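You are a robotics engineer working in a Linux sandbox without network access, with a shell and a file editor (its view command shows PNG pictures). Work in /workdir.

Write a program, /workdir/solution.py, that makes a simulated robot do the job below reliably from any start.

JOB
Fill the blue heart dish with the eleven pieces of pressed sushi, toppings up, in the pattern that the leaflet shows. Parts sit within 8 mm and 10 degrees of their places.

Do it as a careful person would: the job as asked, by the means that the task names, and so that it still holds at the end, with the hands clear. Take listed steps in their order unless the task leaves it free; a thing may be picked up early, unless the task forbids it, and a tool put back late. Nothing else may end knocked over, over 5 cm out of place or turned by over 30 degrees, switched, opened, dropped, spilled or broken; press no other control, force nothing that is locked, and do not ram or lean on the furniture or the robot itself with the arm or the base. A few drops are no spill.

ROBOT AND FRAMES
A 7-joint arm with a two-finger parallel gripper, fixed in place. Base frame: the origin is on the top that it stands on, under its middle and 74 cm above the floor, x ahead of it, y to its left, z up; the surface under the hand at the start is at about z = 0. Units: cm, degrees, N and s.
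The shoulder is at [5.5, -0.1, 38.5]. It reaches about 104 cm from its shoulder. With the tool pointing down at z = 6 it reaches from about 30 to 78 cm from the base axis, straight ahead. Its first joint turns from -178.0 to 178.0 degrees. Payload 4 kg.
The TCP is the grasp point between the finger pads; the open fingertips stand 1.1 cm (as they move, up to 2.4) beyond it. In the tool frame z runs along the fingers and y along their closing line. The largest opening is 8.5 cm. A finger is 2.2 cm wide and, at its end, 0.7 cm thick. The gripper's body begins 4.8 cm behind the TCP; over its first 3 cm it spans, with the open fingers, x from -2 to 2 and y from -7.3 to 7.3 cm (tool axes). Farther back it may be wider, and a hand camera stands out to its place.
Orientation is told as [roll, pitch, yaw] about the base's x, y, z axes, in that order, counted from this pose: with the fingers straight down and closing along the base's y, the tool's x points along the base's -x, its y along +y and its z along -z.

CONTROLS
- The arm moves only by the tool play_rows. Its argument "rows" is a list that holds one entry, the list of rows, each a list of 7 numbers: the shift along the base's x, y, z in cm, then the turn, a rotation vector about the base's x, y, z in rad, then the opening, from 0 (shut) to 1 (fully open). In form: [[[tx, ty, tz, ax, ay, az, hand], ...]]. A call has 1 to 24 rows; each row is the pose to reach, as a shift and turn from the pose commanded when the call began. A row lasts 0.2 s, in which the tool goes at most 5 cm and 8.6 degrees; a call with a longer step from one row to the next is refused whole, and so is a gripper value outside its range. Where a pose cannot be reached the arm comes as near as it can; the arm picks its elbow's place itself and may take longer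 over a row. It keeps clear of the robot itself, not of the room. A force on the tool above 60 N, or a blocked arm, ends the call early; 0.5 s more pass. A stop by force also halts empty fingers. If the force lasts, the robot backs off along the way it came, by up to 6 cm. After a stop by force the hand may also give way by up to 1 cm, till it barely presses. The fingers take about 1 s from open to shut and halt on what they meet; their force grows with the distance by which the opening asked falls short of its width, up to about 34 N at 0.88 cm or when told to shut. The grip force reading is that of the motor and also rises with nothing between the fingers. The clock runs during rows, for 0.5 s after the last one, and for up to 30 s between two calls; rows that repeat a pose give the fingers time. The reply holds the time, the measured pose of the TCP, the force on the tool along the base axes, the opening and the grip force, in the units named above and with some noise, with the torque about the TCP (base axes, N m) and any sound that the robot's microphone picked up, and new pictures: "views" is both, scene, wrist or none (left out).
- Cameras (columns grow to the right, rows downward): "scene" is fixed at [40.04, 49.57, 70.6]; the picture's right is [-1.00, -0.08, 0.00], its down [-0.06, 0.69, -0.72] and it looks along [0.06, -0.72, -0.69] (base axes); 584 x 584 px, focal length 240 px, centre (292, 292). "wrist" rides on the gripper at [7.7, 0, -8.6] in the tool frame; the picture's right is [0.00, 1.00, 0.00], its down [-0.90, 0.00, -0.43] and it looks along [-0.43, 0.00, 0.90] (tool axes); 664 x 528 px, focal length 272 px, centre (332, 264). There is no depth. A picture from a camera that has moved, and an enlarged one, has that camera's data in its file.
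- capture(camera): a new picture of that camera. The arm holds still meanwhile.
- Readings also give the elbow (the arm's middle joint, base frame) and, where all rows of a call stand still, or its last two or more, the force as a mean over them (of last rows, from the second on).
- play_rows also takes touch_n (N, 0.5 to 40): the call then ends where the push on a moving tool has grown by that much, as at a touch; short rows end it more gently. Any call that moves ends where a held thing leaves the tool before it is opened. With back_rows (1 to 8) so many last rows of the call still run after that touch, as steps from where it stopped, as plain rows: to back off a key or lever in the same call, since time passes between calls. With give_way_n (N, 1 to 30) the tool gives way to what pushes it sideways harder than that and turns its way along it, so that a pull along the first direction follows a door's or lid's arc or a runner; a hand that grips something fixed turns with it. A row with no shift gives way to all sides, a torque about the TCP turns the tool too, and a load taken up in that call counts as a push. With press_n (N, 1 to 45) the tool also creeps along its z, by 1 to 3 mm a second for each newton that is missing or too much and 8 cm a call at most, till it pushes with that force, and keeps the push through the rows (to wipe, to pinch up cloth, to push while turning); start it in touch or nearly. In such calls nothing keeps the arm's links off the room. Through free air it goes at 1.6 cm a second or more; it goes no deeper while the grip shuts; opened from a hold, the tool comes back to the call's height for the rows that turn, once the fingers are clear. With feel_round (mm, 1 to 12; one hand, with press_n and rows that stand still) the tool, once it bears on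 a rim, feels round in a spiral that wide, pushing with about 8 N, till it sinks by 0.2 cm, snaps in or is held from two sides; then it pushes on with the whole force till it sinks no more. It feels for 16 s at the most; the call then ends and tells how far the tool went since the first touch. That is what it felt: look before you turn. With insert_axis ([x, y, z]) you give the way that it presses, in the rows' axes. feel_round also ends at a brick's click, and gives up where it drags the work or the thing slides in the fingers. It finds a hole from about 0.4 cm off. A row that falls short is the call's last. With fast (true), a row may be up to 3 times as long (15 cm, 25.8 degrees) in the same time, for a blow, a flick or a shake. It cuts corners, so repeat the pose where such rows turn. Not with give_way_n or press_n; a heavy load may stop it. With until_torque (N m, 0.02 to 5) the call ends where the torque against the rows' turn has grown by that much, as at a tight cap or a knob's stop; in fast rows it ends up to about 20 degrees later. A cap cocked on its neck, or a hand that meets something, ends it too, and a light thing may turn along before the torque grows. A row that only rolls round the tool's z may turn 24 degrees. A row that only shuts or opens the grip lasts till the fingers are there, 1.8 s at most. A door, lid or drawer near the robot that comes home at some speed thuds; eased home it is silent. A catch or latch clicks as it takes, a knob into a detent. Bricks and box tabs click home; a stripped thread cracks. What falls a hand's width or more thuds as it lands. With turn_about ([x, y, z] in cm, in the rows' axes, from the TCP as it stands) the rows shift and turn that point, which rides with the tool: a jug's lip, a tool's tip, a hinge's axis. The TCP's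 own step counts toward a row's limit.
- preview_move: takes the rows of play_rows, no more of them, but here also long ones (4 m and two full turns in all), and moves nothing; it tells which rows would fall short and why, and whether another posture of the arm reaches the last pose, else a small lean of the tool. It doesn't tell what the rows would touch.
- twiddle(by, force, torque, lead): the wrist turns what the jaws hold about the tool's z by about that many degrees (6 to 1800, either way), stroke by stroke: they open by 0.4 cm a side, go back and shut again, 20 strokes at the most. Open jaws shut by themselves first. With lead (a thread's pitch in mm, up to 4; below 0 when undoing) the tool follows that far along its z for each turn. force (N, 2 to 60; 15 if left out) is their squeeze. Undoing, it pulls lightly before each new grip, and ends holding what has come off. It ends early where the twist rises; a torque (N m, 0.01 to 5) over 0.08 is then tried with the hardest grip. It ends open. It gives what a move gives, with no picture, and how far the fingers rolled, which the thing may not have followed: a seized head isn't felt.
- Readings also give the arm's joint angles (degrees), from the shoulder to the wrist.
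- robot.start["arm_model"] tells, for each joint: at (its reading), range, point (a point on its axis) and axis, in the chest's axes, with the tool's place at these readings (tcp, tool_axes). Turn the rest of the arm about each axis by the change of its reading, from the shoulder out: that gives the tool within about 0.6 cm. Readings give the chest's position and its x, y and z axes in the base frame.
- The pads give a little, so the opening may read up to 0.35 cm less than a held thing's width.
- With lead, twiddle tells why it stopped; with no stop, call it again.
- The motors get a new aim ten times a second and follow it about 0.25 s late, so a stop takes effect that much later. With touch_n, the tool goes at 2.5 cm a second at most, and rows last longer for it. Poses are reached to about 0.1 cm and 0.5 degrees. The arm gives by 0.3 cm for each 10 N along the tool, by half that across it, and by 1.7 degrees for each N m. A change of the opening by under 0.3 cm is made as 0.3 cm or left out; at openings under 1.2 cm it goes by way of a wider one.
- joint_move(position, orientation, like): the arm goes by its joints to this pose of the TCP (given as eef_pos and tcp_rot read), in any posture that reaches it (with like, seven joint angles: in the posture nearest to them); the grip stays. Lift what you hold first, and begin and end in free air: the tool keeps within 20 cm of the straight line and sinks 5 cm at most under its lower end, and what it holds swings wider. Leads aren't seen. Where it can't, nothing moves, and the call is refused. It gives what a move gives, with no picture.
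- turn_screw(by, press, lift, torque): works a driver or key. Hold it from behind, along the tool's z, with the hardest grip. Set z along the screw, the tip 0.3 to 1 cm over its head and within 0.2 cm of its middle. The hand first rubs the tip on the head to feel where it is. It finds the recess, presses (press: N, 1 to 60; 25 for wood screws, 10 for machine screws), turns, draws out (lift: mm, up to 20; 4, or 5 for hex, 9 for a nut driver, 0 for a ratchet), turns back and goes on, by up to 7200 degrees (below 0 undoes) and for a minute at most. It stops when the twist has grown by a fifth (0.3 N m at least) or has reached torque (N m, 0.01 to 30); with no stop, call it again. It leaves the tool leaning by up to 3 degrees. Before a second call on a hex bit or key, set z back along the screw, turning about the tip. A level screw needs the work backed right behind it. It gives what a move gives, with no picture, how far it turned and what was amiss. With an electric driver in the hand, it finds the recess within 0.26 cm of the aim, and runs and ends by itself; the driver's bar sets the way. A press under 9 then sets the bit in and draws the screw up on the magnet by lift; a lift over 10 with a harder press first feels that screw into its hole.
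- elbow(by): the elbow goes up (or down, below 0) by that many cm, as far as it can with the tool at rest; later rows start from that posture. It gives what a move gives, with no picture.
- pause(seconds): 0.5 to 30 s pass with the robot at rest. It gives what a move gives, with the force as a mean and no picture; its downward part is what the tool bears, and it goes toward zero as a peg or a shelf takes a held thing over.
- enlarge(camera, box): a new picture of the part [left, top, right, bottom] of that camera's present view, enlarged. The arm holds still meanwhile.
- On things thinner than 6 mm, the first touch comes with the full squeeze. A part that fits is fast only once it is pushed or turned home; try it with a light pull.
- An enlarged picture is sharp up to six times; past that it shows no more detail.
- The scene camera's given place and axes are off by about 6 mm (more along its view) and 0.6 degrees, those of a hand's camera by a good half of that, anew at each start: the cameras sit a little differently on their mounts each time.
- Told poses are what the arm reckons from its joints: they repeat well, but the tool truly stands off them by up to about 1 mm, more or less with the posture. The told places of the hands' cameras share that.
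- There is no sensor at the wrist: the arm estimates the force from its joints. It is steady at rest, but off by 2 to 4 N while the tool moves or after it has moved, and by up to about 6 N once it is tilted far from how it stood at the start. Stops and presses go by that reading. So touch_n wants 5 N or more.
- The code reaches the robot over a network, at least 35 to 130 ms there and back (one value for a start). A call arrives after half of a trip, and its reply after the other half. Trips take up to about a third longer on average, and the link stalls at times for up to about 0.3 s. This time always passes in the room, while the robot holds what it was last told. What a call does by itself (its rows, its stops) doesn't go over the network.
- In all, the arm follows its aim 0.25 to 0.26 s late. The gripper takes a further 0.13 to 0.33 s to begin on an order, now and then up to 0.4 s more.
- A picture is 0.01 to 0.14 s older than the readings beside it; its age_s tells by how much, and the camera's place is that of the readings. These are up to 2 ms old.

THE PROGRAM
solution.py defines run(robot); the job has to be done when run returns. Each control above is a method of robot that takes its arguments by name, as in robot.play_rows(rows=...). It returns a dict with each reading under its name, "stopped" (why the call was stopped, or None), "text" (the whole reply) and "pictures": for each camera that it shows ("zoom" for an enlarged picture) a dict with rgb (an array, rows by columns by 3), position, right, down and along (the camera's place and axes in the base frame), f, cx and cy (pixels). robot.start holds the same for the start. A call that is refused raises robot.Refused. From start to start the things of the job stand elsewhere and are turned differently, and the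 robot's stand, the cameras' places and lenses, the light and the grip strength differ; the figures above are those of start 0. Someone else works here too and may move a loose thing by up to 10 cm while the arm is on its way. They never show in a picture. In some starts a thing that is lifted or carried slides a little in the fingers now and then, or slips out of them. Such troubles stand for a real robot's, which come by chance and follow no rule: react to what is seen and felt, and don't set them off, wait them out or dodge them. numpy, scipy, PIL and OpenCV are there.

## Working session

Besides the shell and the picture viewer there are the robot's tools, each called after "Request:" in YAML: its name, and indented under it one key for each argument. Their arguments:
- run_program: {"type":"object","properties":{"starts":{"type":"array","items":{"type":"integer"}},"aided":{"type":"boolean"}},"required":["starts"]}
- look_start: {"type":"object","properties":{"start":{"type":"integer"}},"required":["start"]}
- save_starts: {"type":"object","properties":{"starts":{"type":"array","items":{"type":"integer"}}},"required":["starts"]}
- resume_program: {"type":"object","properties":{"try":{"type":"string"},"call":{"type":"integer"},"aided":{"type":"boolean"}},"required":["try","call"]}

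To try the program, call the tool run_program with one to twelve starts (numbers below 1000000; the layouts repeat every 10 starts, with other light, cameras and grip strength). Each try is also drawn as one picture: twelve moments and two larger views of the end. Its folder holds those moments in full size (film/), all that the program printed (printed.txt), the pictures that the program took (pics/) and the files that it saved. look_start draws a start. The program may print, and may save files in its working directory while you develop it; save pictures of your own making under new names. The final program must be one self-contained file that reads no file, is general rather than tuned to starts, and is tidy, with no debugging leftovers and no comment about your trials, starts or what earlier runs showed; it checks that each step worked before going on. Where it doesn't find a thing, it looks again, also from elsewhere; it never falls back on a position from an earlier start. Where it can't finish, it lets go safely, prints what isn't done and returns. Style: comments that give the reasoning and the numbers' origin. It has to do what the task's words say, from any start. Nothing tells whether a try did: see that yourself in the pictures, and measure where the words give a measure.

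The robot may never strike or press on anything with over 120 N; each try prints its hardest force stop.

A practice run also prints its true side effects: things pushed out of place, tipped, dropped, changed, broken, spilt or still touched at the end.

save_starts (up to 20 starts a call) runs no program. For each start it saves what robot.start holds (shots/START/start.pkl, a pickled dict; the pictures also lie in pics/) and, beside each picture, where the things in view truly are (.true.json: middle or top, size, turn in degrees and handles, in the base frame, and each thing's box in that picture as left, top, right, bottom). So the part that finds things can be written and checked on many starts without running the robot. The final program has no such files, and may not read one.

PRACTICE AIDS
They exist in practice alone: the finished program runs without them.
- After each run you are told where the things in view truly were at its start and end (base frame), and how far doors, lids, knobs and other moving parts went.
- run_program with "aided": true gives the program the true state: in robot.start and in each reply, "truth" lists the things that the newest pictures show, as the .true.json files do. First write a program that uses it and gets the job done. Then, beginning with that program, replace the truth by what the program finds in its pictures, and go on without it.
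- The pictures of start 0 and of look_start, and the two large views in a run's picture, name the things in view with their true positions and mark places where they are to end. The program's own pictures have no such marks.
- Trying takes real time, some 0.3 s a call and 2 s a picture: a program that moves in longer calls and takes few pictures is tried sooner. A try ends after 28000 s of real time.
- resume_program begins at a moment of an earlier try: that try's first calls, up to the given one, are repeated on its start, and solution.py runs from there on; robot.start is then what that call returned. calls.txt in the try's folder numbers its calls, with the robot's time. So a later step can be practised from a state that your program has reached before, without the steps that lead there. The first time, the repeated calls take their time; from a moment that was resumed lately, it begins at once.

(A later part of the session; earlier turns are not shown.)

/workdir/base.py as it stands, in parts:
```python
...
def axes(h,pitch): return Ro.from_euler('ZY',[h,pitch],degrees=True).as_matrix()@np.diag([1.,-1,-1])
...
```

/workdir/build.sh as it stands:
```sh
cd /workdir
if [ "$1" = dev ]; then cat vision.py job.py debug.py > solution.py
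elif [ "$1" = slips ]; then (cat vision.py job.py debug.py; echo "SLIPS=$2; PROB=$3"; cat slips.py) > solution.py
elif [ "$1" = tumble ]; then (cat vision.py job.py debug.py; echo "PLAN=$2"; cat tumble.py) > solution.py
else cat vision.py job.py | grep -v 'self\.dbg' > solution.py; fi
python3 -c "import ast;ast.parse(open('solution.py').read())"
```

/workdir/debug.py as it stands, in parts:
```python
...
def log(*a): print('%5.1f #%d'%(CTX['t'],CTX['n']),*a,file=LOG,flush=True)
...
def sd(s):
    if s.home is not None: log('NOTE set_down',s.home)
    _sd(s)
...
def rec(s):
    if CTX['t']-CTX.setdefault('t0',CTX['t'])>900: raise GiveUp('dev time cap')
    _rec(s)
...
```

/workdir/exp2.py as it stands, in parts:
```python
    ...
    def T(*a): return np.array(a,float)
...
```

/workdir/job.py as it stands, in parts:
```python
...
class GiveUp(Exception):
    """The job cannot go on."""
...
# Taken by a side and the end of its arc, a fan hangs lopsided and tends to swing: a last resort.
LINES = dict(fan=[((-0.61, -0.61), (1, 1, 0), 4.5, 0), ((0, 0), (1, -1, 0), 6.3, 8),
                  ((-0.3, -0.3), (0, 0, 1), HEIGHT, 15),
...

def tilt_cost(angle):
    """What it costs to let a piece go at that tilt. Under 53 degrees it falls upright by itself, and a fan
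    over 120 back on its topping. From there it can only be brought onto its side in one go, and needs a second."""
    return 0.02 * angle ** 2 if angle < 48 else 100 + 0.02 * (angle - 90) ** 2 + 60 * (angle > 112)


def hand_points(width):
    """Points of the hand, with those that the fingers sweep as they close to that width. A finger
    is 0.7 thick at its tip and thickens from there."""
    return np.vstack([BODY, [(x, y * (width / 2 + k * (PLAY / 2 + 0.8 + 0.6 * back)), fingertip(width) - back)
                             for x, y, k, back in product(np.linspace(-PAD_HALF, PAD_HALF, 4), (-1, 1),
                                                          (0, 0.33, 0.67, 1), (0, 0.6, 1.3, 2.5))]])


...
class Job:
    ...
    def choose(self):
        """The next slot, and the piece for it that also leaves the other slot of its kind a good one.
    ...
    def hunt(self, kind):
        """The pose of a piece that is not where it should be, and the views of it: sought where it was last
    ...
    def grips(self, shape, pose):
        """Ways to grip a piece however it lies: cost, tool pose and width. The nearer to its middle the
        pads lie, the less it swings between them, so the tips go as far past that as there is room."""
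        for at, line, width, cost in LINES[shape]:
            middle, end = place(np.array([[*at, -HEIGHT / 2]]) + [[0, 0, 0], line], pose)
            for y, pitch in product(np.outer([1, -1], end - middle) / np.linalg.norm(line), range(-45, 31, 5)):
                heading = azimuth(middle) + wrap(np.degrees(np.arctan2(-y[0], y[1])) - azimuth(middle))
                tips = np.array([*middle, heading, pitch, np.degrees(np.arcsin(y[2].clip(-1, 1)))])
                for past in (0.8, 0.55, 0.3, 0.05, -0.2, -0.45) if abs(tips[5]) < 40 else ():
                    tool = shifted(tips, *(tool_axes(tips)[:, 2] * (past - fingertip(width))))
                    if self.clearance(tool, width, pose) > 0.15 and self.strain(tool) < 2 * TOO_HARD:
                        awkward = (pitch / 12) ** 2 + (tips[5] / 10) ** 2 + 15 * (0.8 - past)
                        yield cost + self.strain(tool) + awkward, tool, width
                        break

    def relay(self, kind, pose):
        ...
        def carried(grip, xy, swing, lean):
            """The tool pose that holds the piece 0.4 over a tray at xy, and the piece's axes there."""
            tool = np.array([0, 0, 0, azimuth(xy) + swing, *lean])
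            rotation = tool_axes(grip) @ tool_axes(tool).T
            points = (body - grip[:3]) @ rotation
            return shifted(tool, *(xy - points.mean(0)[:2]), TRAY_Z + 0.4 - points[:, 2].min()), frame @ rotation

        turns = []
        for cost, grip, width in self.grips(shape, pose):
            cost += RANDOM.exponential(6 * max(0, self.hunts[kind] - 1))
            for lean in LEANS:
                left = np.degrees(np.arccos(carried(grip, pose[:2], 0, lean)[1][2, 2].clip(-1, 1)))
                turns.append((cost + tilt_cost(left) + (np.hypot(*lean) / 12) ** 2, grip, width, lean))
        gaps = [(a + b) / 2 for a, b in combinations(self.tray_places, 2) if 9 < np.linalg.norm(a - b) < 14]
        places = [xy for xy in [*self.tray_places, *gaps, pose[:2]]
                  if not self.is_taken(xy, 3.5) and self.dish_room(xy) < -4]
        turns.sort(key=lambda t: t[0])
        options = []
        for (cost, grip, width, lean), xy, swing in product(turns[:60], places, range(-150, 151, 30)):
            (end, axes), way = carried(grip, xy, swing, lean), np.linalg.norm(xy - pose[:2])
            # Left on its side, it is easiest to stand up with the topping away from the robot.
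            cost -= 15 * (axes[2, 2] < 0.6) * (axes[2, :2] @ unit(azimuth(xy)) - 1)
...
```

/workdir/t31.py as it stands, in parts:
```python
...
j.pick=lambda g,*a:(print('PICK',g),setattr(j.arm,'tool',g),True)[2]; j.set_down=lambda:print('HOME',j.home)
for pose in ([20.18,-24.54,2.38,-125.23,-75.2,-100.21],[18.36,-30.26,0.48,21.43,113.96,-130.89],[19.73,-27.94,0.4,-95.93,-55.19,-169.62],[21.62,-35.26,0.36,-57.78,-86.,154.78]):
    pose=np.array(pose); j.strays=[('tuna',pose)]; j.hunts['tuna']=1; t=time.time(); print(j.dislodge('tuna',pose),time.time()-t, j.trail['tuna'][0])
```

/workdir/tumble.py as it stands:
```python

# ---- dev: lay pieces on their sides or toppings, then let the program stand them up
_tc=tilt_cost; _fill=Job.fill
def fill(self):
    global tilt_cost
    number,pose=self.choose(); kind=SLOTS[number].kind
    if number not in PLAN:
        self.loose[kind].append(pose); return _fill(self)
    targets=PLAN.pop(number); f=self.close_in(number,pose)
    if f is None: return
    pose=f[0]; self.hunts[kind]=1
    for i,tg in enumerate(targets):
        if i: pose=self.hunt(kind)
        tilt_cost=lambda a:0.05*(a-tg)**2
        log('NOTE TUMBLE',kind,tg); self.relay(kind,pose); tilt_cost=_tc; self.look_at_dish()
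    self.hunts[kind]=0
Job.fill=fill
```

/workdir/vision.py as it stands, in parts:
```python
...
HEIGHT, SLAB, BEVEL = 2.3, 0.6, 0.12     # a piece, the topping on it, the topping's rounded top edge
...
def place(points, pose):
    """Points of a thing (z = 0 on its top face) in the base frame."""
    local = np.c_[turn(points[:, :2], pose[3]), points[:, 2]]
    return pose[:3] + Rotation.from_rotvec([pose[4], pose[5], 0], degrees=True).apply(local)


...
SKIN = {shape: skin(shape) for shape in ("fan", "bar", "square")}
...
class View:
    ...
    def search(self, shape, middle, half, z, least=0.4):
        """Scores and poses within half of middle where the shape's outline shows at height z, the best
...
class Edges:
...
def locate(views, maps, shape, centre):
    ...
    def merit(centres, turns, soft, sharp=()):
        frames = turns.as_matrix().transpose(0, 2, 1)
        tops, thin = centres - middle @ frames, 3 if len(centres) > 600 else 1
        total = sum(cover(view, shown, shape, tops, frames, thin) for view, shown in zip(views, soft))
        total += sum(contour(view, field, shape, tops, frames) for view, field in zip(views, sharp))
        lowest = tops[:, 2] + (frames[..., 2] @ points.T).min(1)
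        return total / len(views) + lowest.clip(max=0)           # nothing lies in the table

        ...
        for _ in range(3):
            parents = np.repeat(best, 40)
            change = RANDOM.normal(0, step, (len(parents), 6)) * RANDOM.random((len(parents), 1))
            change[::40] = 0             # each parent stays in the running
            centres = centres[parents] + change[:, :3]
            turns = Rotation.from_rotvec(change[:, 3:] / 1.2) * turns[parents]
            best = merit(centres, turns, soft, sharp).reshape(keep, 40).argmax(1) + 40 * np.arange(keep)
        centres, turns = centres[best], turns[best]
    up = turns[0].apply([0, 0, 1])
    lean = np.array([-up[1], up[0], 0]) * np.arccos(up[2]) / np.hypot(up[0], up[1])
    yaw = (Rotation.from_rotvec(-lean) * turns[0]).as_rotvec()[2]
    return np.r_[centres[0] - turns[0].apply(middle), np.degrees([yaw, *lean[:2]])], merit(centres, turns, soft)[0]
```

```bash
cd /workdir && python3 - <<'E'
import glob,re
for f in sorted(glob.glob('runs/0[23]*/log.txt')):
    if '/038' in f or '/039' in f: continue
    L=[l for l in open(f) if 'NOTE locate' in l and 'merit -' not in l or 'relay pick' in l or 'set_down' in l]
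    for i,l in enumerate(L):
        if 'relay pick' in l and i>0 and 'locate' in L[i-1]:
            m=re.search(r'tilt \d+ (\w+).*?(\[.*?\]) err.*tilt (\d+)',L[i-1])
            nx=[x for x in L[i+1:i+4] if 'locate' in x]; sd=[x for x in L[i+1:i+2] if 'set_down' in x]
            n=re.search(r'tilt \d+ (\w+).*?(\[.*?\]) err.*tilt (\d+)',nx[0]) if nx else None
            if m and int(m[3])>100: print(f[5:-8],m[1],m[2],m[3],'|',re.sub(' +',' ',l.split('pick')[1].strip()),'|',re.sub(' +',' ',sd[0].split('set_down')[1].strip()) if sd else '','->',n and (n[2],n[3]))
E
grep -h " pick True" runs/036_start13[0-2]/log.txt | sed -E 's/  +/ /g' | cut -c1-110 | head -12
```

```text
033_start3 egg [19.6, -22.9, 1.6] 180 | True [ 19.67 -23.75 3.24 -89.81 25. -0.63] gap 3.00 -> 3.08 0.9 N | [ 62.14 10.98 3.72 11.09 -50. 0. ] -> ('[63.3, 11.3, 2.0]', '90')
036_start136 tuna [21.0, -25.1, 2.9] 125 | True [ 21.52 -25.68 2.96 -37.21 -5. -1.73] gap 4.55 -> 4.56 0.8 N | [ 18.43 -34.18 3.26 78.98 20. 0. ] -> ('[21.7, -26.2, 2.6]', '146')
036_start136 tuna [21.7, -26.2, 2.6] 146 | True [ 21.68 -26.9 3.93 -164.99 5. -20.6 ] gap 6.20 -> 6.24 0.8 N | [ 55.97 4.21 5.21 4.83 -40. 0. ] -> ('[21.5, -26.3, 2.6]', '145')
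036_start136 tuna [21.5, -26.3, 2.6] 145 | True [ 21.19 -27.38 4.32 -163.99 15. -25.54] gap 6.20 -> 6.24 0.4 N | [ 55.76 4.19 5.67 4.83 -35. 0. ] -> ('[21.3, -26.5, 2.5]', '149')
036_start136 tuna [21.3, -26.5, 2.5] 149 | None [ 21.32 -27.29 4.06 -167.87 5. -22.31] gap 7.30 -> 7.31 0.0 N |  -> ('[21.1, -26.3, 1.6]', '180')
036_start136 tuna [21.1, -26.3, 1.6] 180 | None [ 20.99 -26.32 4.26 -75.62 -5. 18. ] gap 5.50 -> 5.52 0.0 N |  -> ('[21.1, -26.3, 1.6]', '180')
036_start136 tuna [21.1, -26.3, 1.6] 180 | True [ 22.26 -27.77 3.78 -28.62 10. 12.61] gap 4.60 -> 4.68 1.4 N | [ 53.1 21.83 6.04 25.27 -45. 0. ] -> ('[21.0, -26.4, 1.6]', '180')
036_start136 tuna [21.0, -26.4, 1.6] 180 | None [ 20.92 -26.57 4.26 -75.58 0. 18.55] gap 5.50 -> 5.52 0.0 N |  -> ('[21.0, -26.4, 1.6]', '180')
036_start136 tuna [21.0, -26.4, 1.6] 180 | None [ 20.96 -26.33 4.24 103.48 5. -17.26] gap 5.50 -> 5.52 0.0 N |  -> ('[21.0, -26.4, 1.6]', '180')
036_start136 tuna [21.0, -26.4, 1.6] 180 | True [ 21.96 -27.7 3.71 -29.75 5. 13.07] gap 4.60 -> 4.68 1.1 N | [ 53.22 21.89 5.92 25.27 -45. 0. ] -> ('[20.9, -26.4, 1.6]', '180')
036_start136 tuna [20.9, -26.4, 1.6] 180 | None [ 20.73 -26.69 4.29 -70.49 0. 20.92] gap 5.50 -> 5.52 0.2 N |  -> ('[20.9, -26.4, 1.6]', '180')
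036_start136 tuna [20.9, -26.4, 1.6] 180 | True [ 22.47 -28.04 3.86 -29.41 20. 12.2 ] gap 4.60 -> 4.65 1.4 N | [ 55.66 3.83 6.38 4.83 -40. 0. ] -> ('[20.8, -26.5, 1.6]', '180')
036_start136 tuna [20.8, -26.5, 1.6] 180 | True [ 21.91 -27.85 3.66 -31.15 10. 12. ] gap 4.60 -> 4.68 1.3 N | [ 53.2 21.88 5.96 25.27 -45. 0. ] -> ('[20.9, -26.7, 1.6]', '180')
036_start136 tuna [20.9, -26.7, 1.6] 180 | True [ 22.2 -28.1 3.68 -26.71 15. 12.78] gap 4.60 -> 4.68 1.3 N | [ 53.06 21.81 6.06 25.27 -45. 0. ] -> ('[20.8, -26.7, 1.6]', '180')
036_start136 tuna [20.8, -26.7, 1.6] 180 | True [ 20.6 -26.72 4.04 -70.39 -5. 20.09] gap 4.10 -> 4.12 0.3 N | [ 55.05 3.43 5.26 34.83 -55. 0. ] -> ('[20.8, -26.7, 1.6]', '180')
036_start136 tuna [20.8, -26.7, 1.6] 180 | True [ 21.74 -28. 3.72 -28.65 5. 12.67] gap 4.60 -> 4.73 2.1 N | [ 53.21 21.88 5.94 25.27 -45. 0. ] -> ('[20.7, -26.8, 1.6]', '180')
036_start136 tuna [20.7, -26.8, 1.6] 180 | None [ 20.6 -26.79 4.24 -72.17 -5. 17.58] gap 5.50 -> 5.52 0.0 N |  -> ('[20.7, -26.8, 1.6]', '180')
036_start136 tuna [20.7, -26.8, 1.6] 180 | True [ 22.09 -28.24 3.69 -26.08 15. 12.61] gap 4.60 -> 4.68 1.7 N | [ 53.06 21.81 6.06 25.27 -45. 0. ] -> ('[20.6, -26.9, 1.6]', '180')
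036_start136 tuna [20.6, -26.9, 1.6] 180 | True [ 22.64 -28.64 3.87 -25.63 30. 12.4 ] gap 4.60 -> 4.65 1.1 N | [ 55.36 3.8 6.56 4.83 -40. 0. ] -> ('[20.4, -26.9, 1.6]', '180')
036_start136 tuna [20.4, -26.9, 1.6] 180 | True [ 21.73 -28.44 3.78 -30.46 15. 11.88] gap 4.60 -> 4.65 1.3 N | [ 52.99 21.78 6.19 25.27 -45. 0. ] -> ('[20.3, -27.0, 1.6]', '180')
036_start136 tuna [20.3, -27.0, 1.6] 180 | True [ 21.71 -28.64 3.79 -30.86 20. 12.38] gap 4.60 -> 4.65 1.0 N | [ 55.69 3.83 6.36 4.83 -40. 0. ] -> ('[20.2, -27.0, 1.6]', '180')
036_start136 tuna [20.2, -27.0, 1.6] 180 | True [ 21.11 -28.32 3.6 -34.92 5. 11.59] gap 4.60 -> 4.65 1.4 N | [ 53.29 21.92 5.81 25.27 -45. 0. ] -> ('[20.6, -27.2, 1.6]', '180')
036_start136 tuna [20.6, -27.2, 1.6] 180 | True [ 20.54 -28.05 4.04 -35.83 -20. 12.86] gap 4.60 -> 4.65 0.9 N | [ 55.14 4.19 5.06 124.83 0. -45. ] -> ('[20.4, -27.6, 1.6]', '180')
036_start136 tuna [20.4, -27.6, 1.6] 180 | True [ 20.28 -28.44 4. -36.2 -20. 13.22] gap 4.60 -> 4.65 0.1 N | [ 55.18 4.2 5.08 124.83 0. -45. ] -> ('[20.2, -27.9, 1.6]', '180')
036_start136 tuna [20.2, -27.9, 1.6] 180 | True [ 19.91 -27.92 3.99 -126.93 30. 3.47] gap 4.50 -> 3.84 7.3 N | [ 52.19 21.38 4.21 25.27 -40. 0. ] -> ('[20.1, -27.8, 1.6]', '180')
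036_start136 tuna [20.1, -27.8, 1.6] 180 | True [ 20.03 -27.4 4.18 -128.24 20. 6.36] gap 4.60 -> 4.68 1.1 N | [ 54.36 5.06 3.68 -25.17 -55. 0. ] -> ('[20.1, -27.7, 1.6]', '180')
036_start136 tuna [20.1, -27.7, 1.6] 180 | True [ 19.91 -27.53 4.08 -128.92 25. 5.89] gap 4.55 -> 4.56 0.5 N | [ 54.42 5.03 3.64 -25.17 -55. 0. ] -> ('[20.0, -27.6, 1.6]', '180')
036_start136 tuna [20.0, -27.6, 1.6] 180 | True [ 20.48 -28.85 4.13 -36.69 -5. 12.18] gap 4.60 -> 4.40 14.6 N | [ 55.2 4.68 5.9 -25.17 -55. 0. ] -> ('[19.9, -27.8, 1.6]', '180')
036_start136 tuna [19.9, -27.8, 1.6] 180 | True [ 20.4 -28.86 3.61 -216.85 5. -11.68] gap 4.60 -> 4.59 1.1 N | [ 54.8 3.3 3.43 34.83 -55. 0. ] -> ('[20.5, -28.1, 1.6]', '180')
036_start136 tuna [20.5, -28.1, 1.6] 180 | True [ 20.2 -28.37 3.57 49.77 -40. -3.96] gap 4.60 -> 4.65 0.8 N | [ 18.71 -33.29 4.37 48.98 25. 0. ] -> ('[20.5, -28.1, 1.6]', '180')
036_start136 tuna [20.5, -28.1, 1.6] 180 | True [ 20.08 -28.24 3.55 50.6 -40. -5.69] gap 4.60 -> 4.65 0.6 N | [ 18.71 -33.29 4.37 48.98 25. 0. ] -> ('[20.3, -28.0, 1.6]', '180')
036_start136 tuna [20.3, -28.0, 1.6] 180 | True [ 20.06 -27.95 4. -128.8 30. 5.19] gap 4.55 -> 4.56 0.7 N | [ 52.19 21.38 4.21 25.27 -40. 0. ] -> ('[20.3, -27.9, 1.6]', '180')
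036_start136 tuna [20.3, -27.9, 1.6] 180 | True [ 20.05 -27.72 3.8 -128.75 30. 6.34] gap 4.60 -> 4.65 0.4 N | [ 54.87 3.74 4.02 4.83 -40. 0. ] -> ('[20.2, -27.8, 1.6]', '180')
036_start136 tuna [20.2, -27.8, 1.6] 180 | True [ 20.11 -28.49 3.95 -38.7 -20. 11.57] gap 4.60 -> 4.65 0.0 N | [ 52.35 22.86 5.08 115.27 0. -45. ] -> ('[20.0, -28.2, 1.6]', '180')
036_start136 tuna [20.0, -28.2, 1.6] 180 | True [ 20.05 -27.76 3.96 -128.91 20. 3.08] gap 4.60 -> 4.65 1.0 N | [ 54.55 4.96 3.53 -25.17 -55. 0. ] -> ('[20.1, -28.0, 1.6]', '180')
036_start136 tuna [20.1, -28.0, 1.6] 180 | True [ 20.05 -27.69 4.19 49.99 -20. -5.22] gap 4.60 -> 4.65 0.2 N | [ 56.17 2.67 5.05 -55.17 0. 45. ] -> ('[20.1, -27.9, 1.6]', '180')
036_start136 tuna [20.1, -27.9, 1.6] 180 | True [ 20.11 -28.84 4.03 -219.94 15. -11.89] gap 4.60 -> 4.65 0.8 N | [ 54.57 3.14 3.66 34.83 -55. 0. ] -> ('[19.8, -28.3, 1.6]', '180')
036_start136 tuna [19.8, -28.3, 1.6] 180 | True [ 20.26 -29.9 3.76 95.42 -35. -11.67] gap 4.25 -> 4.23 0.7 N | [ 16.87 -34.2 6.33 -191.02 25. 0. ] -> ('[19.7, -28.3, 1.6]', '180')
036_start136 tuna [19.7, -28.3, 1.6] 180 | True [ 20. -29.15 4.07 -84.55 20. 11.25] gap 4.15 -> 4.17 0.4 N | [ 55.12 4.48 5.95 4.83 -40. 0. ] -> ('[19.6, -28.2, 1.6]', '180')
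036_start136 tuna [19.6, -28.2, 1.6] 180 | True [ 19.96 -29.31 4.03 -83.12 25. 11.26] gap 4.25 -> 4.23 0.0 N | [ 55.11 4.48 6.02 4.83 -40. 0. ] -> ('[19.4, -28.2, 1.6]', '180')
036_start136 tuna [19.4, -28.2, 1.6] 180 | True [ 19.82 -29.47 3.89 97.74 -30. -12.45] gap 4.15 -> 4.20 0.6 N | [ 16.87 -34.2 6.24 -191.02 25. 0. ] -> ('[19.3, -28.1, 1.6]', '180')
036_start136 tuna [19.3, -28.1, 1.6] 180 | True [ 19.7 -29.38 3.91 97.55 -30. -12. ] gap 4.25 -> 4.23 0.3 N | [ 16.87 -34.2 6.19 -191.02 25. 0. ] -> ('[19.2, -28.1, 1.6]', '180')
036_start136 tuna [19.2, -28.1, 1.6] 180 | True [ 19.59 -29.35 3.87 -81.84 30. 12.03] gap 4.35 -> 4.31 0.4 N | [ 55.11 4.48 6.07 4.83 -40. 0. ] -> ('[19.2, -28.1, 1.6]', '180')
036_start136 tuna [19.2, -28.1, 1.6] 180 | True [ 19.57 -28.64 3.94 -81.33 15. 10.73] gap 4.40 -> 4.48 0.9 N | [ 55.05 3.43 5.42 34.83 -55. 0. ] -> ('[19.0, -28.1, 1.6]', '180')
036_start136 tuna [19.0, -28.1, 1.6] 180 | True [ 19.49 -29.03 3.77 -80.14 25. 11.24] gap 4.40 -> 4.45 0.4 N | [ 55.27 4.5 5.83 4.83 -40. 0. ] -> ('[18.8, -28.1, 1.6]', '180')
036_start136 tuna [18.8, -28.1, 1.6] 180 | True [ 19.08 -27.98 3.49 -79.19 0. 12.84] gap 4.40 -> 4.48 1.1 N | [ 55.38 3.66 4.92 34.83 -55. 0. ] -> ('[18.7, -28.1, 1.6]', '180')
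036_start136 tuna [18.7, -28.1, 1.6] 180 | True [ 19.21 -29.27 3.89 -78.57 30. 12.82] gap 4.15 -> 4.17 0.9 N | [ 55.11 4.48 6.07 4.83 -40. 0. ] -> ('[18.6, -28.0, 1.6]', '180')
036_start136 tuna [18.6, -28.0, 1.6] 180 | True [ 18.97 -28.28 3.71 -77.93 10. 12.1 ] gap 4.40 -> 4.48 1.1 N | [ 55.21 3.54 5.23 34.83 -55. 0. ] -> ('[18.5, -28.1, 1.6]', '180')
036_start136 tuna [18.5, -28.1, 1.6] 180 | True [ 18.39 -28.32 3.72 15.39 0. 5.59] gap 6.20 -> 6.19 0.6 N | [ 55.14 3.11 3.76 34.83 -55. 0. ] -> ('[18.4, -28.1, 1.6]', '180')
036_start136 tuna [18.4, -28.1, 1.6] 180 | True [ 18.83 -29.03 3.79 -76.19 25. 13.89] gap 4.40 -> 4.40 0.5 N | [ 55.27 4.5 5.84 4.83 -40. 0. ] -> None
 72.6 #37 pick True [51.2 -2.2 3.23 9.89 0. 0. ] gap 4.40 -> 4.60 0.0 N
 96.8 #62 pick True [ 6.83 -23.18 3.49 -103.05 4. 0. ] gap 4.40 -> 4.45 0.2 N
121.3 #85 pick True [ 10.54 -41.2 3.6 -2.71 0. 0. ] gap 4.40 -> 4.21 14.2 N
143.2 #109 pick True [46.93 15.41 3.48 94.62 0. 0. ] gap 4.40 -> 4.13 15.1 N
166.4 #133 pick True [ 1.04 -31.52 3.47 -51.72 2. 0. ] gap 3.00 -> 3.04 0.8 N
190.8 #156 pick True [45.89 3.53 3.4 48.88 0. 0. ] gap 3.00 -> 3.08 0.3 N
214.7 #179 pick True [ 58.83 4.38 3.96 -36.43 8. 0. ] gap 3.00 -> 3.12 1.4 N
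239.2 #202 pick True [53.36 10.27 3.9 48.08 0. 0. ] gap 3.00 -> 3.08 0.6 N
264.3 #225 pick True [ 12.47 -29.57 4.07 -35.7 0. 0. ] gap 3.00 -> 3.08 1.2 N
286.6 #248 pick True [40.01 8.53 3.98 35.47 0. 0. ] gap 3.00 -> 3.04 1.4 N
308.1 #271 pick True [ 18.09 -35.06 3.97 -53.62 0. 0. ] gap 3.00 -> 3.08 1.1 N
 60.1 #39 pick True [60. 7.12 3.28 4.17 0. 0. ] gap 4.40 -> 4.07 15.8 N
```

```bash
cd /workdir && python3 - <<'E'
import glob,re,collections,numpy as np
R=collections.defaultdict(list)
for f in sorted(glob.glob('runs/0[23]*/log.txt')):
    for l in open(f):
        m=re.search(r'#\d+ pick True.*gap (\S+) -> (\S+) (\S+) N',l)
        if m: R[m[1]].append((float(m[2]),float(m[3])))
for k,v in sorted(R.items()):
    v=np.array(v); h=v[:,1]>7; print(k,len(v),'hard',h.sum(),'soft gap',np.percentile(v[~h,0],[10,50,90]) if (~h).any() else '', 'hard',np.percentile(v[h],[0,50,100],axis=0).T.tolist() if h.any() else '')
E
grep -l -i broken runs/*/printed.txt | head; sed -n 1,200p exp2.py | head -60
```

```text
2.95 3 hard 0 soft gap [2.992 3.    3.008] hard 
3.00 140 hard 0 soft gap [3.   3.04 3.08] hard 
4.30 2 hard 0 soft gap [4.252 4.3   4.348] hard 
4.35 7 hard 0 soft gap [4.356 4.39  4.4  ] hard 
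4.38 2 hard 1 soft gap [4.61 4.61 4.61] hard [[4.04, 4.04, 4.04], [17.9, 17.9, 17.9]]
4.40 93 hard 8 soft gap [4.4  4.44 4.48] hard [[4.07, 4.125, 4.4], [8.4, 15.45, 19.3]]

def run(robot):
    np.set_printoptions(precision=0,suppress=True,linewidth=200)
    arm=Arm(robot); F=open('log.txt','w')
    def show(tag):
        r=arm.reply; w=wrist_from_axis(arm.tool); e=np.array(r['elbow']); n=turn(w/np.linalg.norm(w),90)
        print(tag,r['t'],arm.tool,np.array(r['joint angles']),'side %.0f'%((e[:2]-AXIS)@n),'off %.2f'%np.linalg.norm(r['eef_pos']-arm.tool[:3]),r.get('stopped'),file=F,flush=True)
    def T(*a): return np.array(a,float)
    def jm(t):
        try:
            arm.reply=robot.joint_move(position=list(t[:3]),orientation=[0,0,wrap(t[3]+180)],like=[-azimuth(t)*SG,25,0,125,0,30,t[3]-azimuth(t)]); arm.tool=t; show('  jm'); print('    ',arm.reply['tcp_rot'],arm.reply['text'].split('chest axes')[1][60:],file=F)
        except robot.Refused as e: print('refused',e,file=F)
    SG=-1; U=5
    arm.travel(arm.over(np.array([28.,-12]),32,0),32); show('start')
    for rep in range(4):
        grip,end=T(19.77,-23.12,3.18+U,-87.86,30,0),T(18.69,-23.48,3.34+U,0.4,-45,0)
        if rep==3: end=T(56,5,3.3+U,6,-50,0)
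        ways=[drawn_back(grip,9),grip,shifted(grip,0,0,6),in_reach(at_height(grip*[1,1,1,1,0,0],11+U)),in_reach(at_height(end*[1,1,1,1,0,0],11+U)),drawn_back(end,4.5),end]
        arm.travel(ways[0],14+U); show('w0')
        arm.go(*ways[1:],step=3); show('end'); arm.go(drawn_back(end,5)); show('back')
        if rep==0:
            arm.go(at_height(arm.tool,32)); show('rise'); arm.go(arm.over(np.array([28.,-12]),32)); show('high'); jm(arm.tool*1)
        elif rep==1:
            jm(T(*(AXIS+32*unit(azimuth(end))),20,azimuth(end),0,0))
        else:
            arm.go(ways[4]); show('upright'); jm(arm.tool*1)
        arm.travel(arm.over(np.array([28.,-12]),32,0),32); show('high')
```

```bash
cd /workdir && python3 - <<'E'
import glob,re
for f in sorted(glob.glob('runs/0[23]*/log.txt')):
    L=open(f).read().split('\n'); o=[]
    for i,l in enumerate(L):
        m=re.search(r'#\d+ pick True.*gap (4\.\d+) -> (\S+) (\S+) N',l)
        if m: o.append('%s/%s'%(m[2],m[3])+('*' if float(m[3])>7 else ''))
    if any('*' in x for x in o): print(f[5:-8],*o)
E
grep -B2 -A4 -E "pick True.* 1[0-9]\.[0-9] N" runs/036_start13[01]/log.txt | cut -d- -f2- | cut -c1-170 | sed -E 's/  +/ /g' | head -30
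```

```text
027_start118 4.44/0.7 4.48/0.1 4.40/0.7 4.40/0.8 4.04/17.9*
028_start121 4.43/1.0 4.43/0.8 4.40/8.4* 4.43/2.2 4.40/1.3 4.40/1.0
033_start3 4.44/0.8 4.36/0.8 4.48/0.4 4.32/10.4* 4.44/0.1 4.36/1.6
034_start125 4.45/0.8 4.08/19.3* 4.49/0.3 4.45/0.9
034_start3 4.44/0.7 4.44/0.5 4.44/0.8 4.12/16.3*
036_start130 4.60/0.0 4.45/0.2 4.21/14.2* 4.13/15.1*
036_start131 4.07/15.8* 4.07/15.9* 4.44/1.0 4.44/0.8
114.9 #80 spot tuna d [-0.02 0. -0.02] q0.94 err [-0. 0.14 0.06 0.29] tilt 0
114.9 #80 close_in 2 [ 10.5 -42.06 2.76 222.29] [ 1.61 135. 0. 1.35 0. ]
41.2 3.6 -2.71 0. 0. ] gap 4.40 -> 4.21 14.2 N
122.0 #86 STOP stopped in row 1: the held thing left the tool; the commanded pose is [10.46, -41.17, 3.92] 4.49 0.2
126.1 #89 in_hand [0.07 0.03 0.01 0.16 0.44] q [0.93 0.91 0.81] err [-0.1 0.07 -0.09 -0.79] tilt 1
126.1 #90 dish_under_hand [ 0.08 -0.03 -0.08] q0.87
128.7 #93 in_hand [ 0.03 -0.03 -0.02 0.17 0.06] q [0.93 0.92 0.83] err [-0.1 0.06 -0.08 0.14] tilt 1
-
137.5 #104 spot tuna d [ 0.05 -0.01 0.03] q0.95 err [-0.01 0.08 -0.05 -0.38] tilt 0
137.5 #104 close_in 3 [ 47.79 15.48 2.65 319.62] [ 0.95 135. 0. 1.35 0. ]
> 4.13 15.1 N
143.8 #110 STOP stopped in row 1: the held thing left the tool; the commanded pose is [46.96, 15.41, 3.92] 4.49 0.6
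148.1 #113 in_hand [-0.05 0.07 0.2 0.07 -0.09] q [0.91 0.91 0.84] err [-0.05 0.04 -0. 0.14] tilt 0
148.1 #114 dish_under_hand [-0.02 -0.08 -0.02] q0.90
150.6 #117 in_hand [ 0.01 -0.01 -0.04 0.06 0.07] q [0.94 0.93 0.84] err [-0.07 0.08 -0.01 0.11] tilt 0
-
 54.4 #34 spot salmon d [-0.07 0. -0.03] q0.91 err [-0.04 -0.04 -0.01 -0.83] tilt 0
 54.4 #34 close_in 0 [ 60.06 6.26 2.69 229.17] [ 0.03 135. 0. 1.6 0. ]
> 4.07 15.8 N
 60.8 #40 STOP stopped in row 1: the held thing left the tool; the commanded pose is [60.06, 7.11, 3.67] 4.4 0.5
 64.7 #43 in_hand [-0.04 0.03 0.21 0.1 -0.29] q [0.84 0.87 0.85] err [-0.01 0.01 0.06 -0.69] tilt 1
 64.7 #44 dish_under_hand [0.02 0.04 0.1 ] q0.86
 67.7 #47 in_hand [-0.02 0.01 -0.03 0.09 -0.31] q [0.85 0.88 0.86] err [ 0.02 0.02 0.06 -0.6 ] tilt 1
-
 76.6 #58 spot salmon d [-0. -0.02 0.02] q0.90 err [ 0.02 0.03 0.14 -0.15] tilt 0
 76.6 #58 close_in 1 [ 13.62 -16.07 2.84 310.85] [ 10.03 -45. 16. 1.47 0. ]
16.4 3.48 -94.15 16. 0. ] gap 4.40 -> 4.07 15.9 N
 83.1 #64 STOP stopped in row 1: the held thing left the tool; the commanded pose is [12.71, -16.46, 3.88] 4.4 1.0
 87.2 #67 in_hand [-0.01 0.12 0.1 0.28 -0.12] q [0.78 0.83 0.8 ] err [ 0. 0.01 0.02 -0.57] tilt 1
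 87.2 #68 dish_under_hand [-0.05 0.04 -0.11] q0.79
```

```bash
cd /workdir && python3 - <<'E'
s=open('job.py').read()
def rep(a,b):
    global s
    assert s.count(a)==1,(s.count(a),a); s=s.replace(a,b)
a=s.index("def tilt_cost(angle):"); b=s.index("def hand_points")
s=s[:a]+'''def tilt_cost(shape, axes):
    """What it costs to let a piece go with its own axes (rows) so. Under 53 degrees it falls upright by
    itself. One that lies on its topping can only be brought onto its side in one go, and needs a second;
    it falls back unless its middle has passed well over its lowest edge."""
    angle = np.degrees(np.arccos(axes[2, 2].clip(-1, 1)))
    if angle < 48:
        return 0.02 * angle ** 2
    points = SKIN[shape].points[:, :2]
    edge = ((points.mean(0) - points) @ axes[:2, 2]).max() / max(np.linalg.norm(axes[:2, 2]), 1e-6)
    return 100 + 0.02 * (angle - 90) ** 2 + 60 * (180 - angle < np.degrees(np.arctan2(edge, HEIGHT / 2)) + 10)


'''+s[b:]
rep('''                left = np.degrees(np.arccos(carried(grip, pose[:2], 0, lean)[1][2, 2].clip(-1, 1)))
                turns.append((cost + tilt_cost(left) + (np.hypot(*lean) / 12) ** 2, grip, width, lean))
''','''                axes = carried(grip, pose[:2], 0, lean)[1]
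                turns.append((cost + tilt_cost(shape, axes) + (np.hypot(*lean) / 12) ** 2, grip, width, lean))
''')
rep("((0, 0), (1, -1, 0), 6.3, 8)","((0, 0), (1, -1, 0), 6.25, 8)")
rep("+ 15 * (0.8 - past)\n","+ 60 * (0.8 - past) ** 2\n")
open('job.py','w').write(s)
s=open('vision.py').read()
a=s.index("    up = turns[0].apply([0, 0, 1])")
s=s[:a]+'''    up = turns[0].apply([0, 0, 1])
    axis, angle = np.array([-up[1], up[0], 0]) / np.hypot(up[0], up[1]), np.degrees(np.arccos(up[2]))
    yaw = (Rotation.from_rotvec(-angle * axis, degrees=True) * turns[0]).as_rotvec(degrees=True)[2]
    # The tilt is good to 9 degrees, so a piece that near to lying on its side or topping is taken to do so.
    angle = next((rest for rest in (90, 180) if abs(angle - rest) < 10), angle)
    pose = np.r_[0, 0, 0, yaw, angle * axis[:2]]
    pose[:3] = centres[0] - place(middle[None], pose)[0]
    return pose, merit(centres, turns, soft)[0]
'''
open('vision.py','w').write(s)
t=open('tumble.py').read()
t=t.replace("pose=self.hunt(kind)","pose=self.hunt(kind)[0]").replace("lambda a:0.05*(a-tg)**2","lambda sh,ax:0.05*(np.degrees(np.arccos(ax[2,2].clip(-1,1)))-tg)**2+(_tc(sh,ax*[[1],[-1],[-1]])>159)*60*(tg==90)")
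t=t.replace("    number,pose=self.choose(); kind","    if len(self.filled)>=4: raise GiveUp('dev: fans done')\n    CTX.pop('t0',None)\n    number,pose=self.choose(); kind")
open('tumble.py','w').write(t)
d=open('debug.py').read().replace("CTX['t'])>900","CTX['t'])>600")
open('debug.py','w').write(d)
E
awk 'length>120{print FILENAME": "FNR}' job.py vision.py; sed -i 's/21.43,113.96,-130.89/21.43,118.2,-135.75/' t31.py; python3 t31.py | grep -v "^go\|^travel" | tail -9; bash build.sh tumble "{0:[90,180],1:[90,180],2:[90,180]}"
```

```text
True 2.0997719764709473 [array([ 22.8 , -22.34])]
True 2.052318572998047 [ 22.8  -22.34]
PICK [ 19.38 -30.69   3.12 -74.34  25.    -0.  ]
HOME [ 57.08  11.75   4.98 -18.12 -55.     0.  ]
True 7.015704154968262 [58.3 11. ]
True 2.353078842163086 [ 18.16 -29.95]
PICK [  20.94  -34.22    3.18 -199.07   30.     -2.18]
HOME [ 56.68  11.18   5.09 -18.12 -55.     0.  ]
True 5.97636866569519 [58.3 11. ]
```

Request:
run_program:
  starts: [136,131]
  aided: true

```text
start 136: the program ran to its end; ended at 954 s after 522 calls; force stops 0; side effects: none; picture: runs/040_start136/film.png
truly, at the start (base frame, cm): heart dish middle [32.7, -5.2, 1.1], turned -131.0 degrees; salmon sushi fan middle [57.1, 4.4, 1.6], turned -127.0 degrees; salmon sushi fan middle [15.0, -16.1, 1.6], turned -56.0 degrees; tuna sushi fan middle [18.1, -34.8, 1.6], turned -136.0 degrees; tuna sushi fan middle [54.1, 23.0, 1.6], turned -42.0 degrees; cucumber sushi bar middle [51.9, 11.2, 1.6], turned -133.0 degrees; cucumber sushi bar middle [8.4, -24.4, 1.6], turned -50.0 degrees; radish sushi square middle [64.6, 11.7, 1.6], turned -129.0 degrees; radish sushi square middle [25.6, -27.7, 1.6], turned -142.0 degrees; egg sushi square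 middle [46.1, 16.3, 1.6], turned -147.0 degrees; egg sushi square middle [19.8, -22.3, 1.6], turned -124.0 degrees; nori sushi square middle [59.5, 17.6, 1.6], turned -134.0 degrees; steel sushi tray middle [55.4, 14.0, 0.7], turned -137.0 degrees; napkin middle [68.4, 31.4, 2.3], its own corners [[67.9, 29.7, 0.1], [76.0, 26.1, 0.2], [65.6, 36.9, 5.3], [64.8, 41.1, 0.1]], 15% lying open; sushi heart leaflet middle [56.7, -21.2, 13.3], turned -136.0 degrees
truly, at the end (base frame, cm): heart dish middle [32.7, -5.2, 1.1], turned -131.0 degrees; salmon sushi fan middle [30.1, -12.2, 2.0], turned -177.0 degrees; salmon sushi fan middle [39.5, -1.7, 2.0], turned 3.0 degrees; tuna sushi fan middle [35.2, -12.0, 2.0], turned -86.0 degrees; tuna sushi fan middle [39.8, -6.8, 2.0], turned -86.0 degrees; cucumber sushi bar middle [52.1, 11.2, 1.6], turned -133.0 degrees; cucumber sushi bar middle [8.4, -24.4, 1.6], turned -50.0 degrees; radish sushi square middle [64.8, 11.8, 1.6], turned -129.0 degrees; radish sushi square middle [25.6, -27.7, 1.6], turned -142.0 degrees; egg sushi square middle [46.3, 16.4, 1.6], turned -147.0 degrees; egg sushi square middle [20.4, -22.2, 1.6], turned -125.0 degrees; nori sushi square middle [59.7, 17.7, 1.6], turned -134.0 degrees; brown sushi tray middle [16.3, -25.2, 0.7], turned -136.0 degrees; sushi heart leaflet middle [56.7, -21.2, 13.3], turned -136.0 degrees; steel sushi tray middle [55.6, 14.1, 0.7], turned -137.0 degrees
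Stopped: dev: fans done
Not in place: cucumber, cucumber, radish, nori, egg, egg, radish

start 131: the program ran to its end; ended at 1248 s after 688 calls; force stops 0; side effects: none; picture: runs/040_start131/film.png
truly, at the start (base frame, cm): heart dish middle [34.6, 1.5, 1.1], turned -138.0 degrees; salmon sushi fan middle [57.3, 5.2, 1.6], turned -126.0 degrees; salmon sushi fan middle [13.6, -16.1, 1.6], turned -49.0 degrees; tuna sushi fan middle [19.0, -34.3, 1.6], turned -129.0 degrees; tuna sushi fan middle [53.8, 23.8, 1.6], turned -41.0 degrees; cucumber sushi bar middle [51.9, 11.9, 1.6], turned -132.0 degrees; cucumber sushi bar middle [8.1, -25.2, 1.6], turned -43.0 degrees; radish sushi square middle [64.6, 12.7, 1.6], turned -128.0 degrees; radish sushi square middle [25.6, -26.3, 1.6], turned -135.0 degrees; egg sushi square middle [46.0, 16.9, 1.6], turned -146.0 degrees; egg sushi square middle [19.2, -21.7, 1.6], turned -117.0 degrees; nori sushi square middle [59.4, 18.5, 1.6], turned -133.0 degrees; brown sushi tray middle [16.1, -25.0, 0.7], turned -129.0 degrees; sushi heart leaflet middle [57.8, -20.6, 13.3], turned -135.0 degrees
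truly, at the end (base frame, cm): heart dish middle [34.6, 1.5, 1.1], turned -138.0 degrees; salmon sushi fan middle [31.6, -5.6, 2.0], turned -180.0 degrees; salmon sushi fan middle [41.9, 4.1, 2.0], turned -3.0 degrees; tuna sushi fan middle [36.4, -5.6, 2.0], turned -92.0 degrees; tuna sushi fan middle [41.7, -0.7, 2.0], turned -92.0 degrees; cucumber sushi bar middle [51.8, 11.9, 1.6], turned -131.0 degrees; cucumber sushi bar middle [8.1, -25.2, 1.6], turned -43.0 degrees; radish sushi square middle [64.6, 12.7, 1.6], turned -128.0 degrees; egg sushi square middle [46.0, 16.9, 1.6], turned -146.0 degrees; egg sushi square middle [19.2, -21.7, 1.6], turned -117.0 degrees; nori sushi square middle [59.4, 18.5, 1.6], turned -133.0 degrees; sushi heart leaflet middle [57.8, -20.6, 13.3], turned -135.0 degrees; brown sushi tray middle [16.1, -25.0, 0.7], turned -129.0 degrees; steel sushi tray middle [55.3, 14.8, 0.7], turned -136.0 degrees
Stopped: dev: fans done
Not in place: cucumber, cucumber, radish, nori, egg, egg, radish
```

```bash
cd /workdir; for d in runs/040*; do echo == $d; grep -E "NOTE|STOP|GONE|LOST" $d/log.txt | grep -v -E "elbow|measure_n|hunt NOTE|relay NOTE done|failure" | sed -E 's/  +/ /g; s/NOTE //; s/locate \[[^]]*\]//; s/ err \[[^]]*\]//; s/stopped in row//; s/; the commanded.*//' | cut -c1-110; done
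```

```text
== runs/040_start131
 58.4 #34 TUMBLE salmon 90
 74.5 #53 relay pick True [59.97 8.27 3.01 9.6 25. 0. ] gap 4.40 -> 4.44 0.8 N
 81.5 #56 set_down [ 59.7 8.42 4.96 39.29 -55. 0. ]
110.2 #76  merit 0.74 tilt 2 salmon [56.5, 5.1, 1.6] tilt 0
110.2 #76 TUMBLE salmon 180
136.1 #81 STOP  1: the held thing left the tool
143.5 #88 relay pick True [56.75 6.23 3.07 32.99 30. 0. ] gap 4.35 -> 4.37 0.7 N
148.4 #90 STOP  15: the held thing left the tool
150.8 #92 set_down [ 59.7 8.42 4.92 39.29 -55. 0. ]
185.2 #113  merit 0.52 tilt 90 salmon [59.9, 9.7, 2.8] tilt 90
210.3 #120 relay pick True [ 59.74 9.81 4.27 -29. 0. 0. ] gap 2.20 -> 2.18 0.9 N
219.2 #123 set_down [ 56.11 5.85 4.11 65.89 0. -45. ]
247.5 #143  merit 0.85 tilt 1 salmon [55.4, 6.6, 1.6] tilt 0
296.4 #176 TUMBLE salmon 90
307.4 #184 STOP  1: the held thing left the tool
310.3 #187 relay pick True [ 12.7 -16.86 3.1 -94.16 30. 0. ] gap 4.40 -> 4.40 0.8 N
321.3 #191 set_down [ 12.03 -21.23 5.08 -226.45 -50. 0. ]
350.8 #210  merit 0.63 tilt 90 salmon [11.5, -20.3, 2.8] tilt 90
350.8 #210 TUMBLE salmon 180
376.4 #218 relay pick True [ 11.51 -20.27 4.03 -138.6 15. 0. ] gap 2.20 -> 2.26 1.0 N
382.6 #221 set_down [ 14.59 -16.8 4.33 -124.53 0. -45. ]
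409.2 #240  merit 0.79 tilt 180 salmon [15.2, -17.7, 1.6] tilt 180
439.3 #248 relay pick True [ 15.46 -18.26 2.84 -74.88 30. 0. ] gap 6.15 -> 6.03 0.9 N
448.0 #251 STOP  5: the held thing left the tool
449.6 #252 set_down [ 60.02 8.81 4.85 9.28 -50. 0. ]
477.2 #271  merit 0.83 tilt 180 salmon [58.3, 8.9, 1.6] tilt 180
505.6 #287 relay pick True [ 57.73 7.97 3.16 -72.55 25. 0. ] gap 4.40 -> 4.48 0.9 N
512.9 #290 set_down [ 59.53 9.16 4.97 -20.72 -55. 0. ]
543.2 #310  merit 0.77 tilt 138 salmon [56.1, 10.9, 2.8] tilt 137
566.5 #317 nudge salmon True [array([55.09, 7.5 ])] [56.12 11.32 12. 75. 0. 0. ]
584.8 #331  merit 0.77 tilt 180 salmon [55.2, 8.8, 1.6] tilt 180
606.2 #338 nudge salmon True [array([58.02, 8.95])] [53.96 7.86 12. 15. 0. 0. ]
625.9 #352  merit 0.78 tilt 180 salmon [57.6, 9.2, 1.6] tilt 180
652.4 #360 relay pick True [ 56.49 8.75 3.17 150.7 30. -0. ] gap 4.40 -> 4.44 0.1 N
662.2 #364 set_down [ 59.72 8.41 5.09 39.28 -50. 0. ]
693.4 #385  merit 0.89 tilt 180 salmon [57.4, 6.0, 1.6] tilt 180
720.6 #393 relay pick True [ 57.23 6.22 2.69 131.54 20. 0. ] gap 6.15 -> 5.96 13.1 N
721.2 #394 STOP  1: the held thing left the tool
729.6 #397 set_down [ 59.94 8.83 3.1 9.28 -50. 0. ]
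757.4 #416  merit 0.88 tilt 180 salmon [57.5, 5.7, 1.6] tilt 180
783.0 #423 relay pick True [57.45 6.76 3.22 45.23 25. 0. ] gap 4.40 -> 4.44 0.6 N
790.0 #426 set_down [ 59.66 8.35 4.98 39.28 -55. 0. ]
820.5 #446  merit 0.81 tilt 179 salmon [56.1, 4.5, 1.6] tilt 180
844.7 #453 nudge salmon True [array([58.44, 3.37])] [ 54.8 5.47 12. -30. 0. 0. ]
861.2 #467  merit 0.90 tilt 180 salmon [57.8, 3.0, 1.6] tilt 180
886.2 #472 STOP  1: the held thing left the tool
892.1 #477 STOP  1: the held thing left the tool
892.6 #478 STOP  1: the held thing left the tool
900.7 #485 relay pick True [58.38 4.02 3.15 14.78 30. 0. ] gap 4.30 -> 4.37 1.5 N
907.7 #488 set_down [ 55.96 4.78 5.09 35.89 -50. 0. ]
934.8 #508  merit 0.64 tilt 90 salmon [56.8, 5.7, 2.8] tilt 90
961.9 #516 relay pick True [ 56.9 5.59 4.12 125.79 -15. 0. ] gap 2.20 -> 2.29 1.1 N
974.7 #520 set_down [ 11.86 -21.43 4.32 -136.45 0. -45. ]
1003.5 #539  merit 0.83 tilt 4 salmon [12.5, -21.8, 1.6] tilt 0
1060.7 #574 TUMBLE tuna 90
1080.3 #582 relay pick True [ 18.14 -33.53 3.03 -173.94 30. 0. ] gap 4.40 -> 4.48 0.0 N
1087.9 #585 set_down [ 14.88 -23.93 5.08 -221.64 -50. 0. ]
1116.9 #604  merit 0.85 tilt 2 tuna s [17.0, -25.9, 1.6] tilt 0
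1116.9 #604 TUMBLE tuna 180
1147.0 #614 relay pick True [ 16.62 -26.33 2.83 -136.04 30. 0. ] gap 6.15 -> 6.14 0.3 N
1156.5 #617 set_down [ 14.46 -24.02 4.71 -221.64 -55. 0. ]
1185.8 #636  merit 0.86 tilt 3 tuna s [14.4, -28.3, 1.6] tilt 0
1232.5 #671 STOP  1: the held thing left the tool
== runs/040_start136
 69.3 #32 TUMBLE salmon 90
 83.8 #39 relay pick True [57.41 5.31 3. 8.04 25. 0. ] gap 4.40 -> 4.45 0.0 N
 96.7 #43 set_down [ 14.71 -24.44 5.1 -221.08 -50. 0. ]
124.6 #62  merit 0.84 tilt 3 salmon [16.4, -24.8, 1.6] tilt 0
124.6 #62 TUMBLE salmon 180
154.2 #72 relay pick True [ 15.76 -25.41 2.89 -134.31 30. 0. ] gap 6.15 -> 6.08 2.7 N
162.0 #75 STOP  3: the held thing left the tool
163.9 #76 set_down [ 55.8 4.82 3.13 -25.17 -55. 0. ]
191.4 #95  merit 0.58 tilt 51 salmon [50.7, 6.7, 2.9] tilt 53
220.5 #102 nudge salmon True [array([53.69, 5. ])] [ 50.26 6.98 12. -30. 0. 0. ]
242.6 #117  merit 0.78 tilt 2 salmon [52.1, 6.4, 1.6] tilt 0
273.9 #125 relay pick True [ 52.3 5.12 2.86 -76.88 0. 0. ] gap 4.60 -> 4.73 3.7 N
275.0 #126 STOP  2: the held thing left the tool
279.2 #128 set_down [57.9 3.99 3.31 4.83 0. 0. ]
305.7 #147  merit 0.83 tilt 15 salmon [52.7, 4.7, 2.0] tilt 14
331.1 #154 relay pick True [53.69 4.25 3.49 53.61 10. 9.95] gap 4.40 -> 4.45 1.3 N
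335.1 #156 set_down [56.95 3.97 3.7 4.83 0. 0. ]
363.1 #175  merit 0.86 tilt 1 salmon [57.0, 4.8, 1.6] tilt 0
415.4 #213 TUMBLE salmon 90
427.5 #218 STOP  1: the held thing left the tool
430.4 #221 relay pick True [ 13.89 -16.72 3.18 -102.08 30. 0. ] gap 4.40 -> 4.48 0.7 N
440.9 #225 set_down [ 15.15 -23.94 5.08 -221.08 -50. 0. ]
469.4 #244  merit 0.84 tilt 4 salmon [16.3, -23.0, 1.6] tilt 0
469.4 #244 TUMBLE salmon 180
501.4 #255 relay pick True [ 14. -23.38 3.18 -170.22 30. 0. ] gap 4.60 -> 4.48 8.2 N
509.9 #258 set_down [ 14.83 -24.59 5.58 -221.08 -55. 0. ]
540.4 #277  merit 0.85 tilt 4 salmon [14.1, -23.4, 1.6] tilt 0
603.3 #312 TUMBLE tuna 90
620.9 #334 relay pick True [53.26 23.43 3.01 92.88 20. 0. ] gap 4.40 -> 4.45 0.7 N
636.1 #339 set_down [ 14.95 -24.4 5.09 -220.55 -50. 0. ]
664.5 #358  merit 0.88 tilt 5 tuna s [13.2, -21.9, 1.6] tilt 0
664.5 #358 TUMBLE tuna 180
690.3 #368 relay pick True [ 12.64 -22.41 2.72 -136.18 30. 0. ] gap 6.15 -> 6.16 0.5 N
699.1 #371 set_down [ 55.98 4.73 2.99 -25.17 -55. 0. ]
731.5 #392  merit 0.86 tilt 19 tuna s [22.8, -17.7, 2.2] tilt 18
757.1 #400 nudge tuna True [array([ 19.92, -16.73])] [ 24.73 -19.5 12. -30. 0. 0. ]
777.0 #414  merit 0.87 tilt 13 tuna s [20.8, -17.2, 2.0] tilt 12
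805.5 #421 relay pick True [ 20.48 -17.58 3.28 -85.58 15. 8.17] gap 6.15 -> 6.16 0.8 N
811.7 #423 set_down [ 13.92 -23.78 3.31 49.44 0. 0. ]
837.0 #442  merit 0.89 tilt 0 tuna s [14.1, -23.6, 1.6] tilt 0
865.8 #449 relay pick True [ 13.92 -23.66 2.61 -130.57 5. 0. ] gap 6.15 -> 6.16 0.6 N
869.2 #451 set_down [ 11.39 -20.96 3.07 -104.69 10. 0. ]
894.3 #470  merit 0.84 tilt 8 tuna s [11.5, -20.3, 1.6] tilt 0
938.9 #505 STOP  1: the held thing left the tool
```

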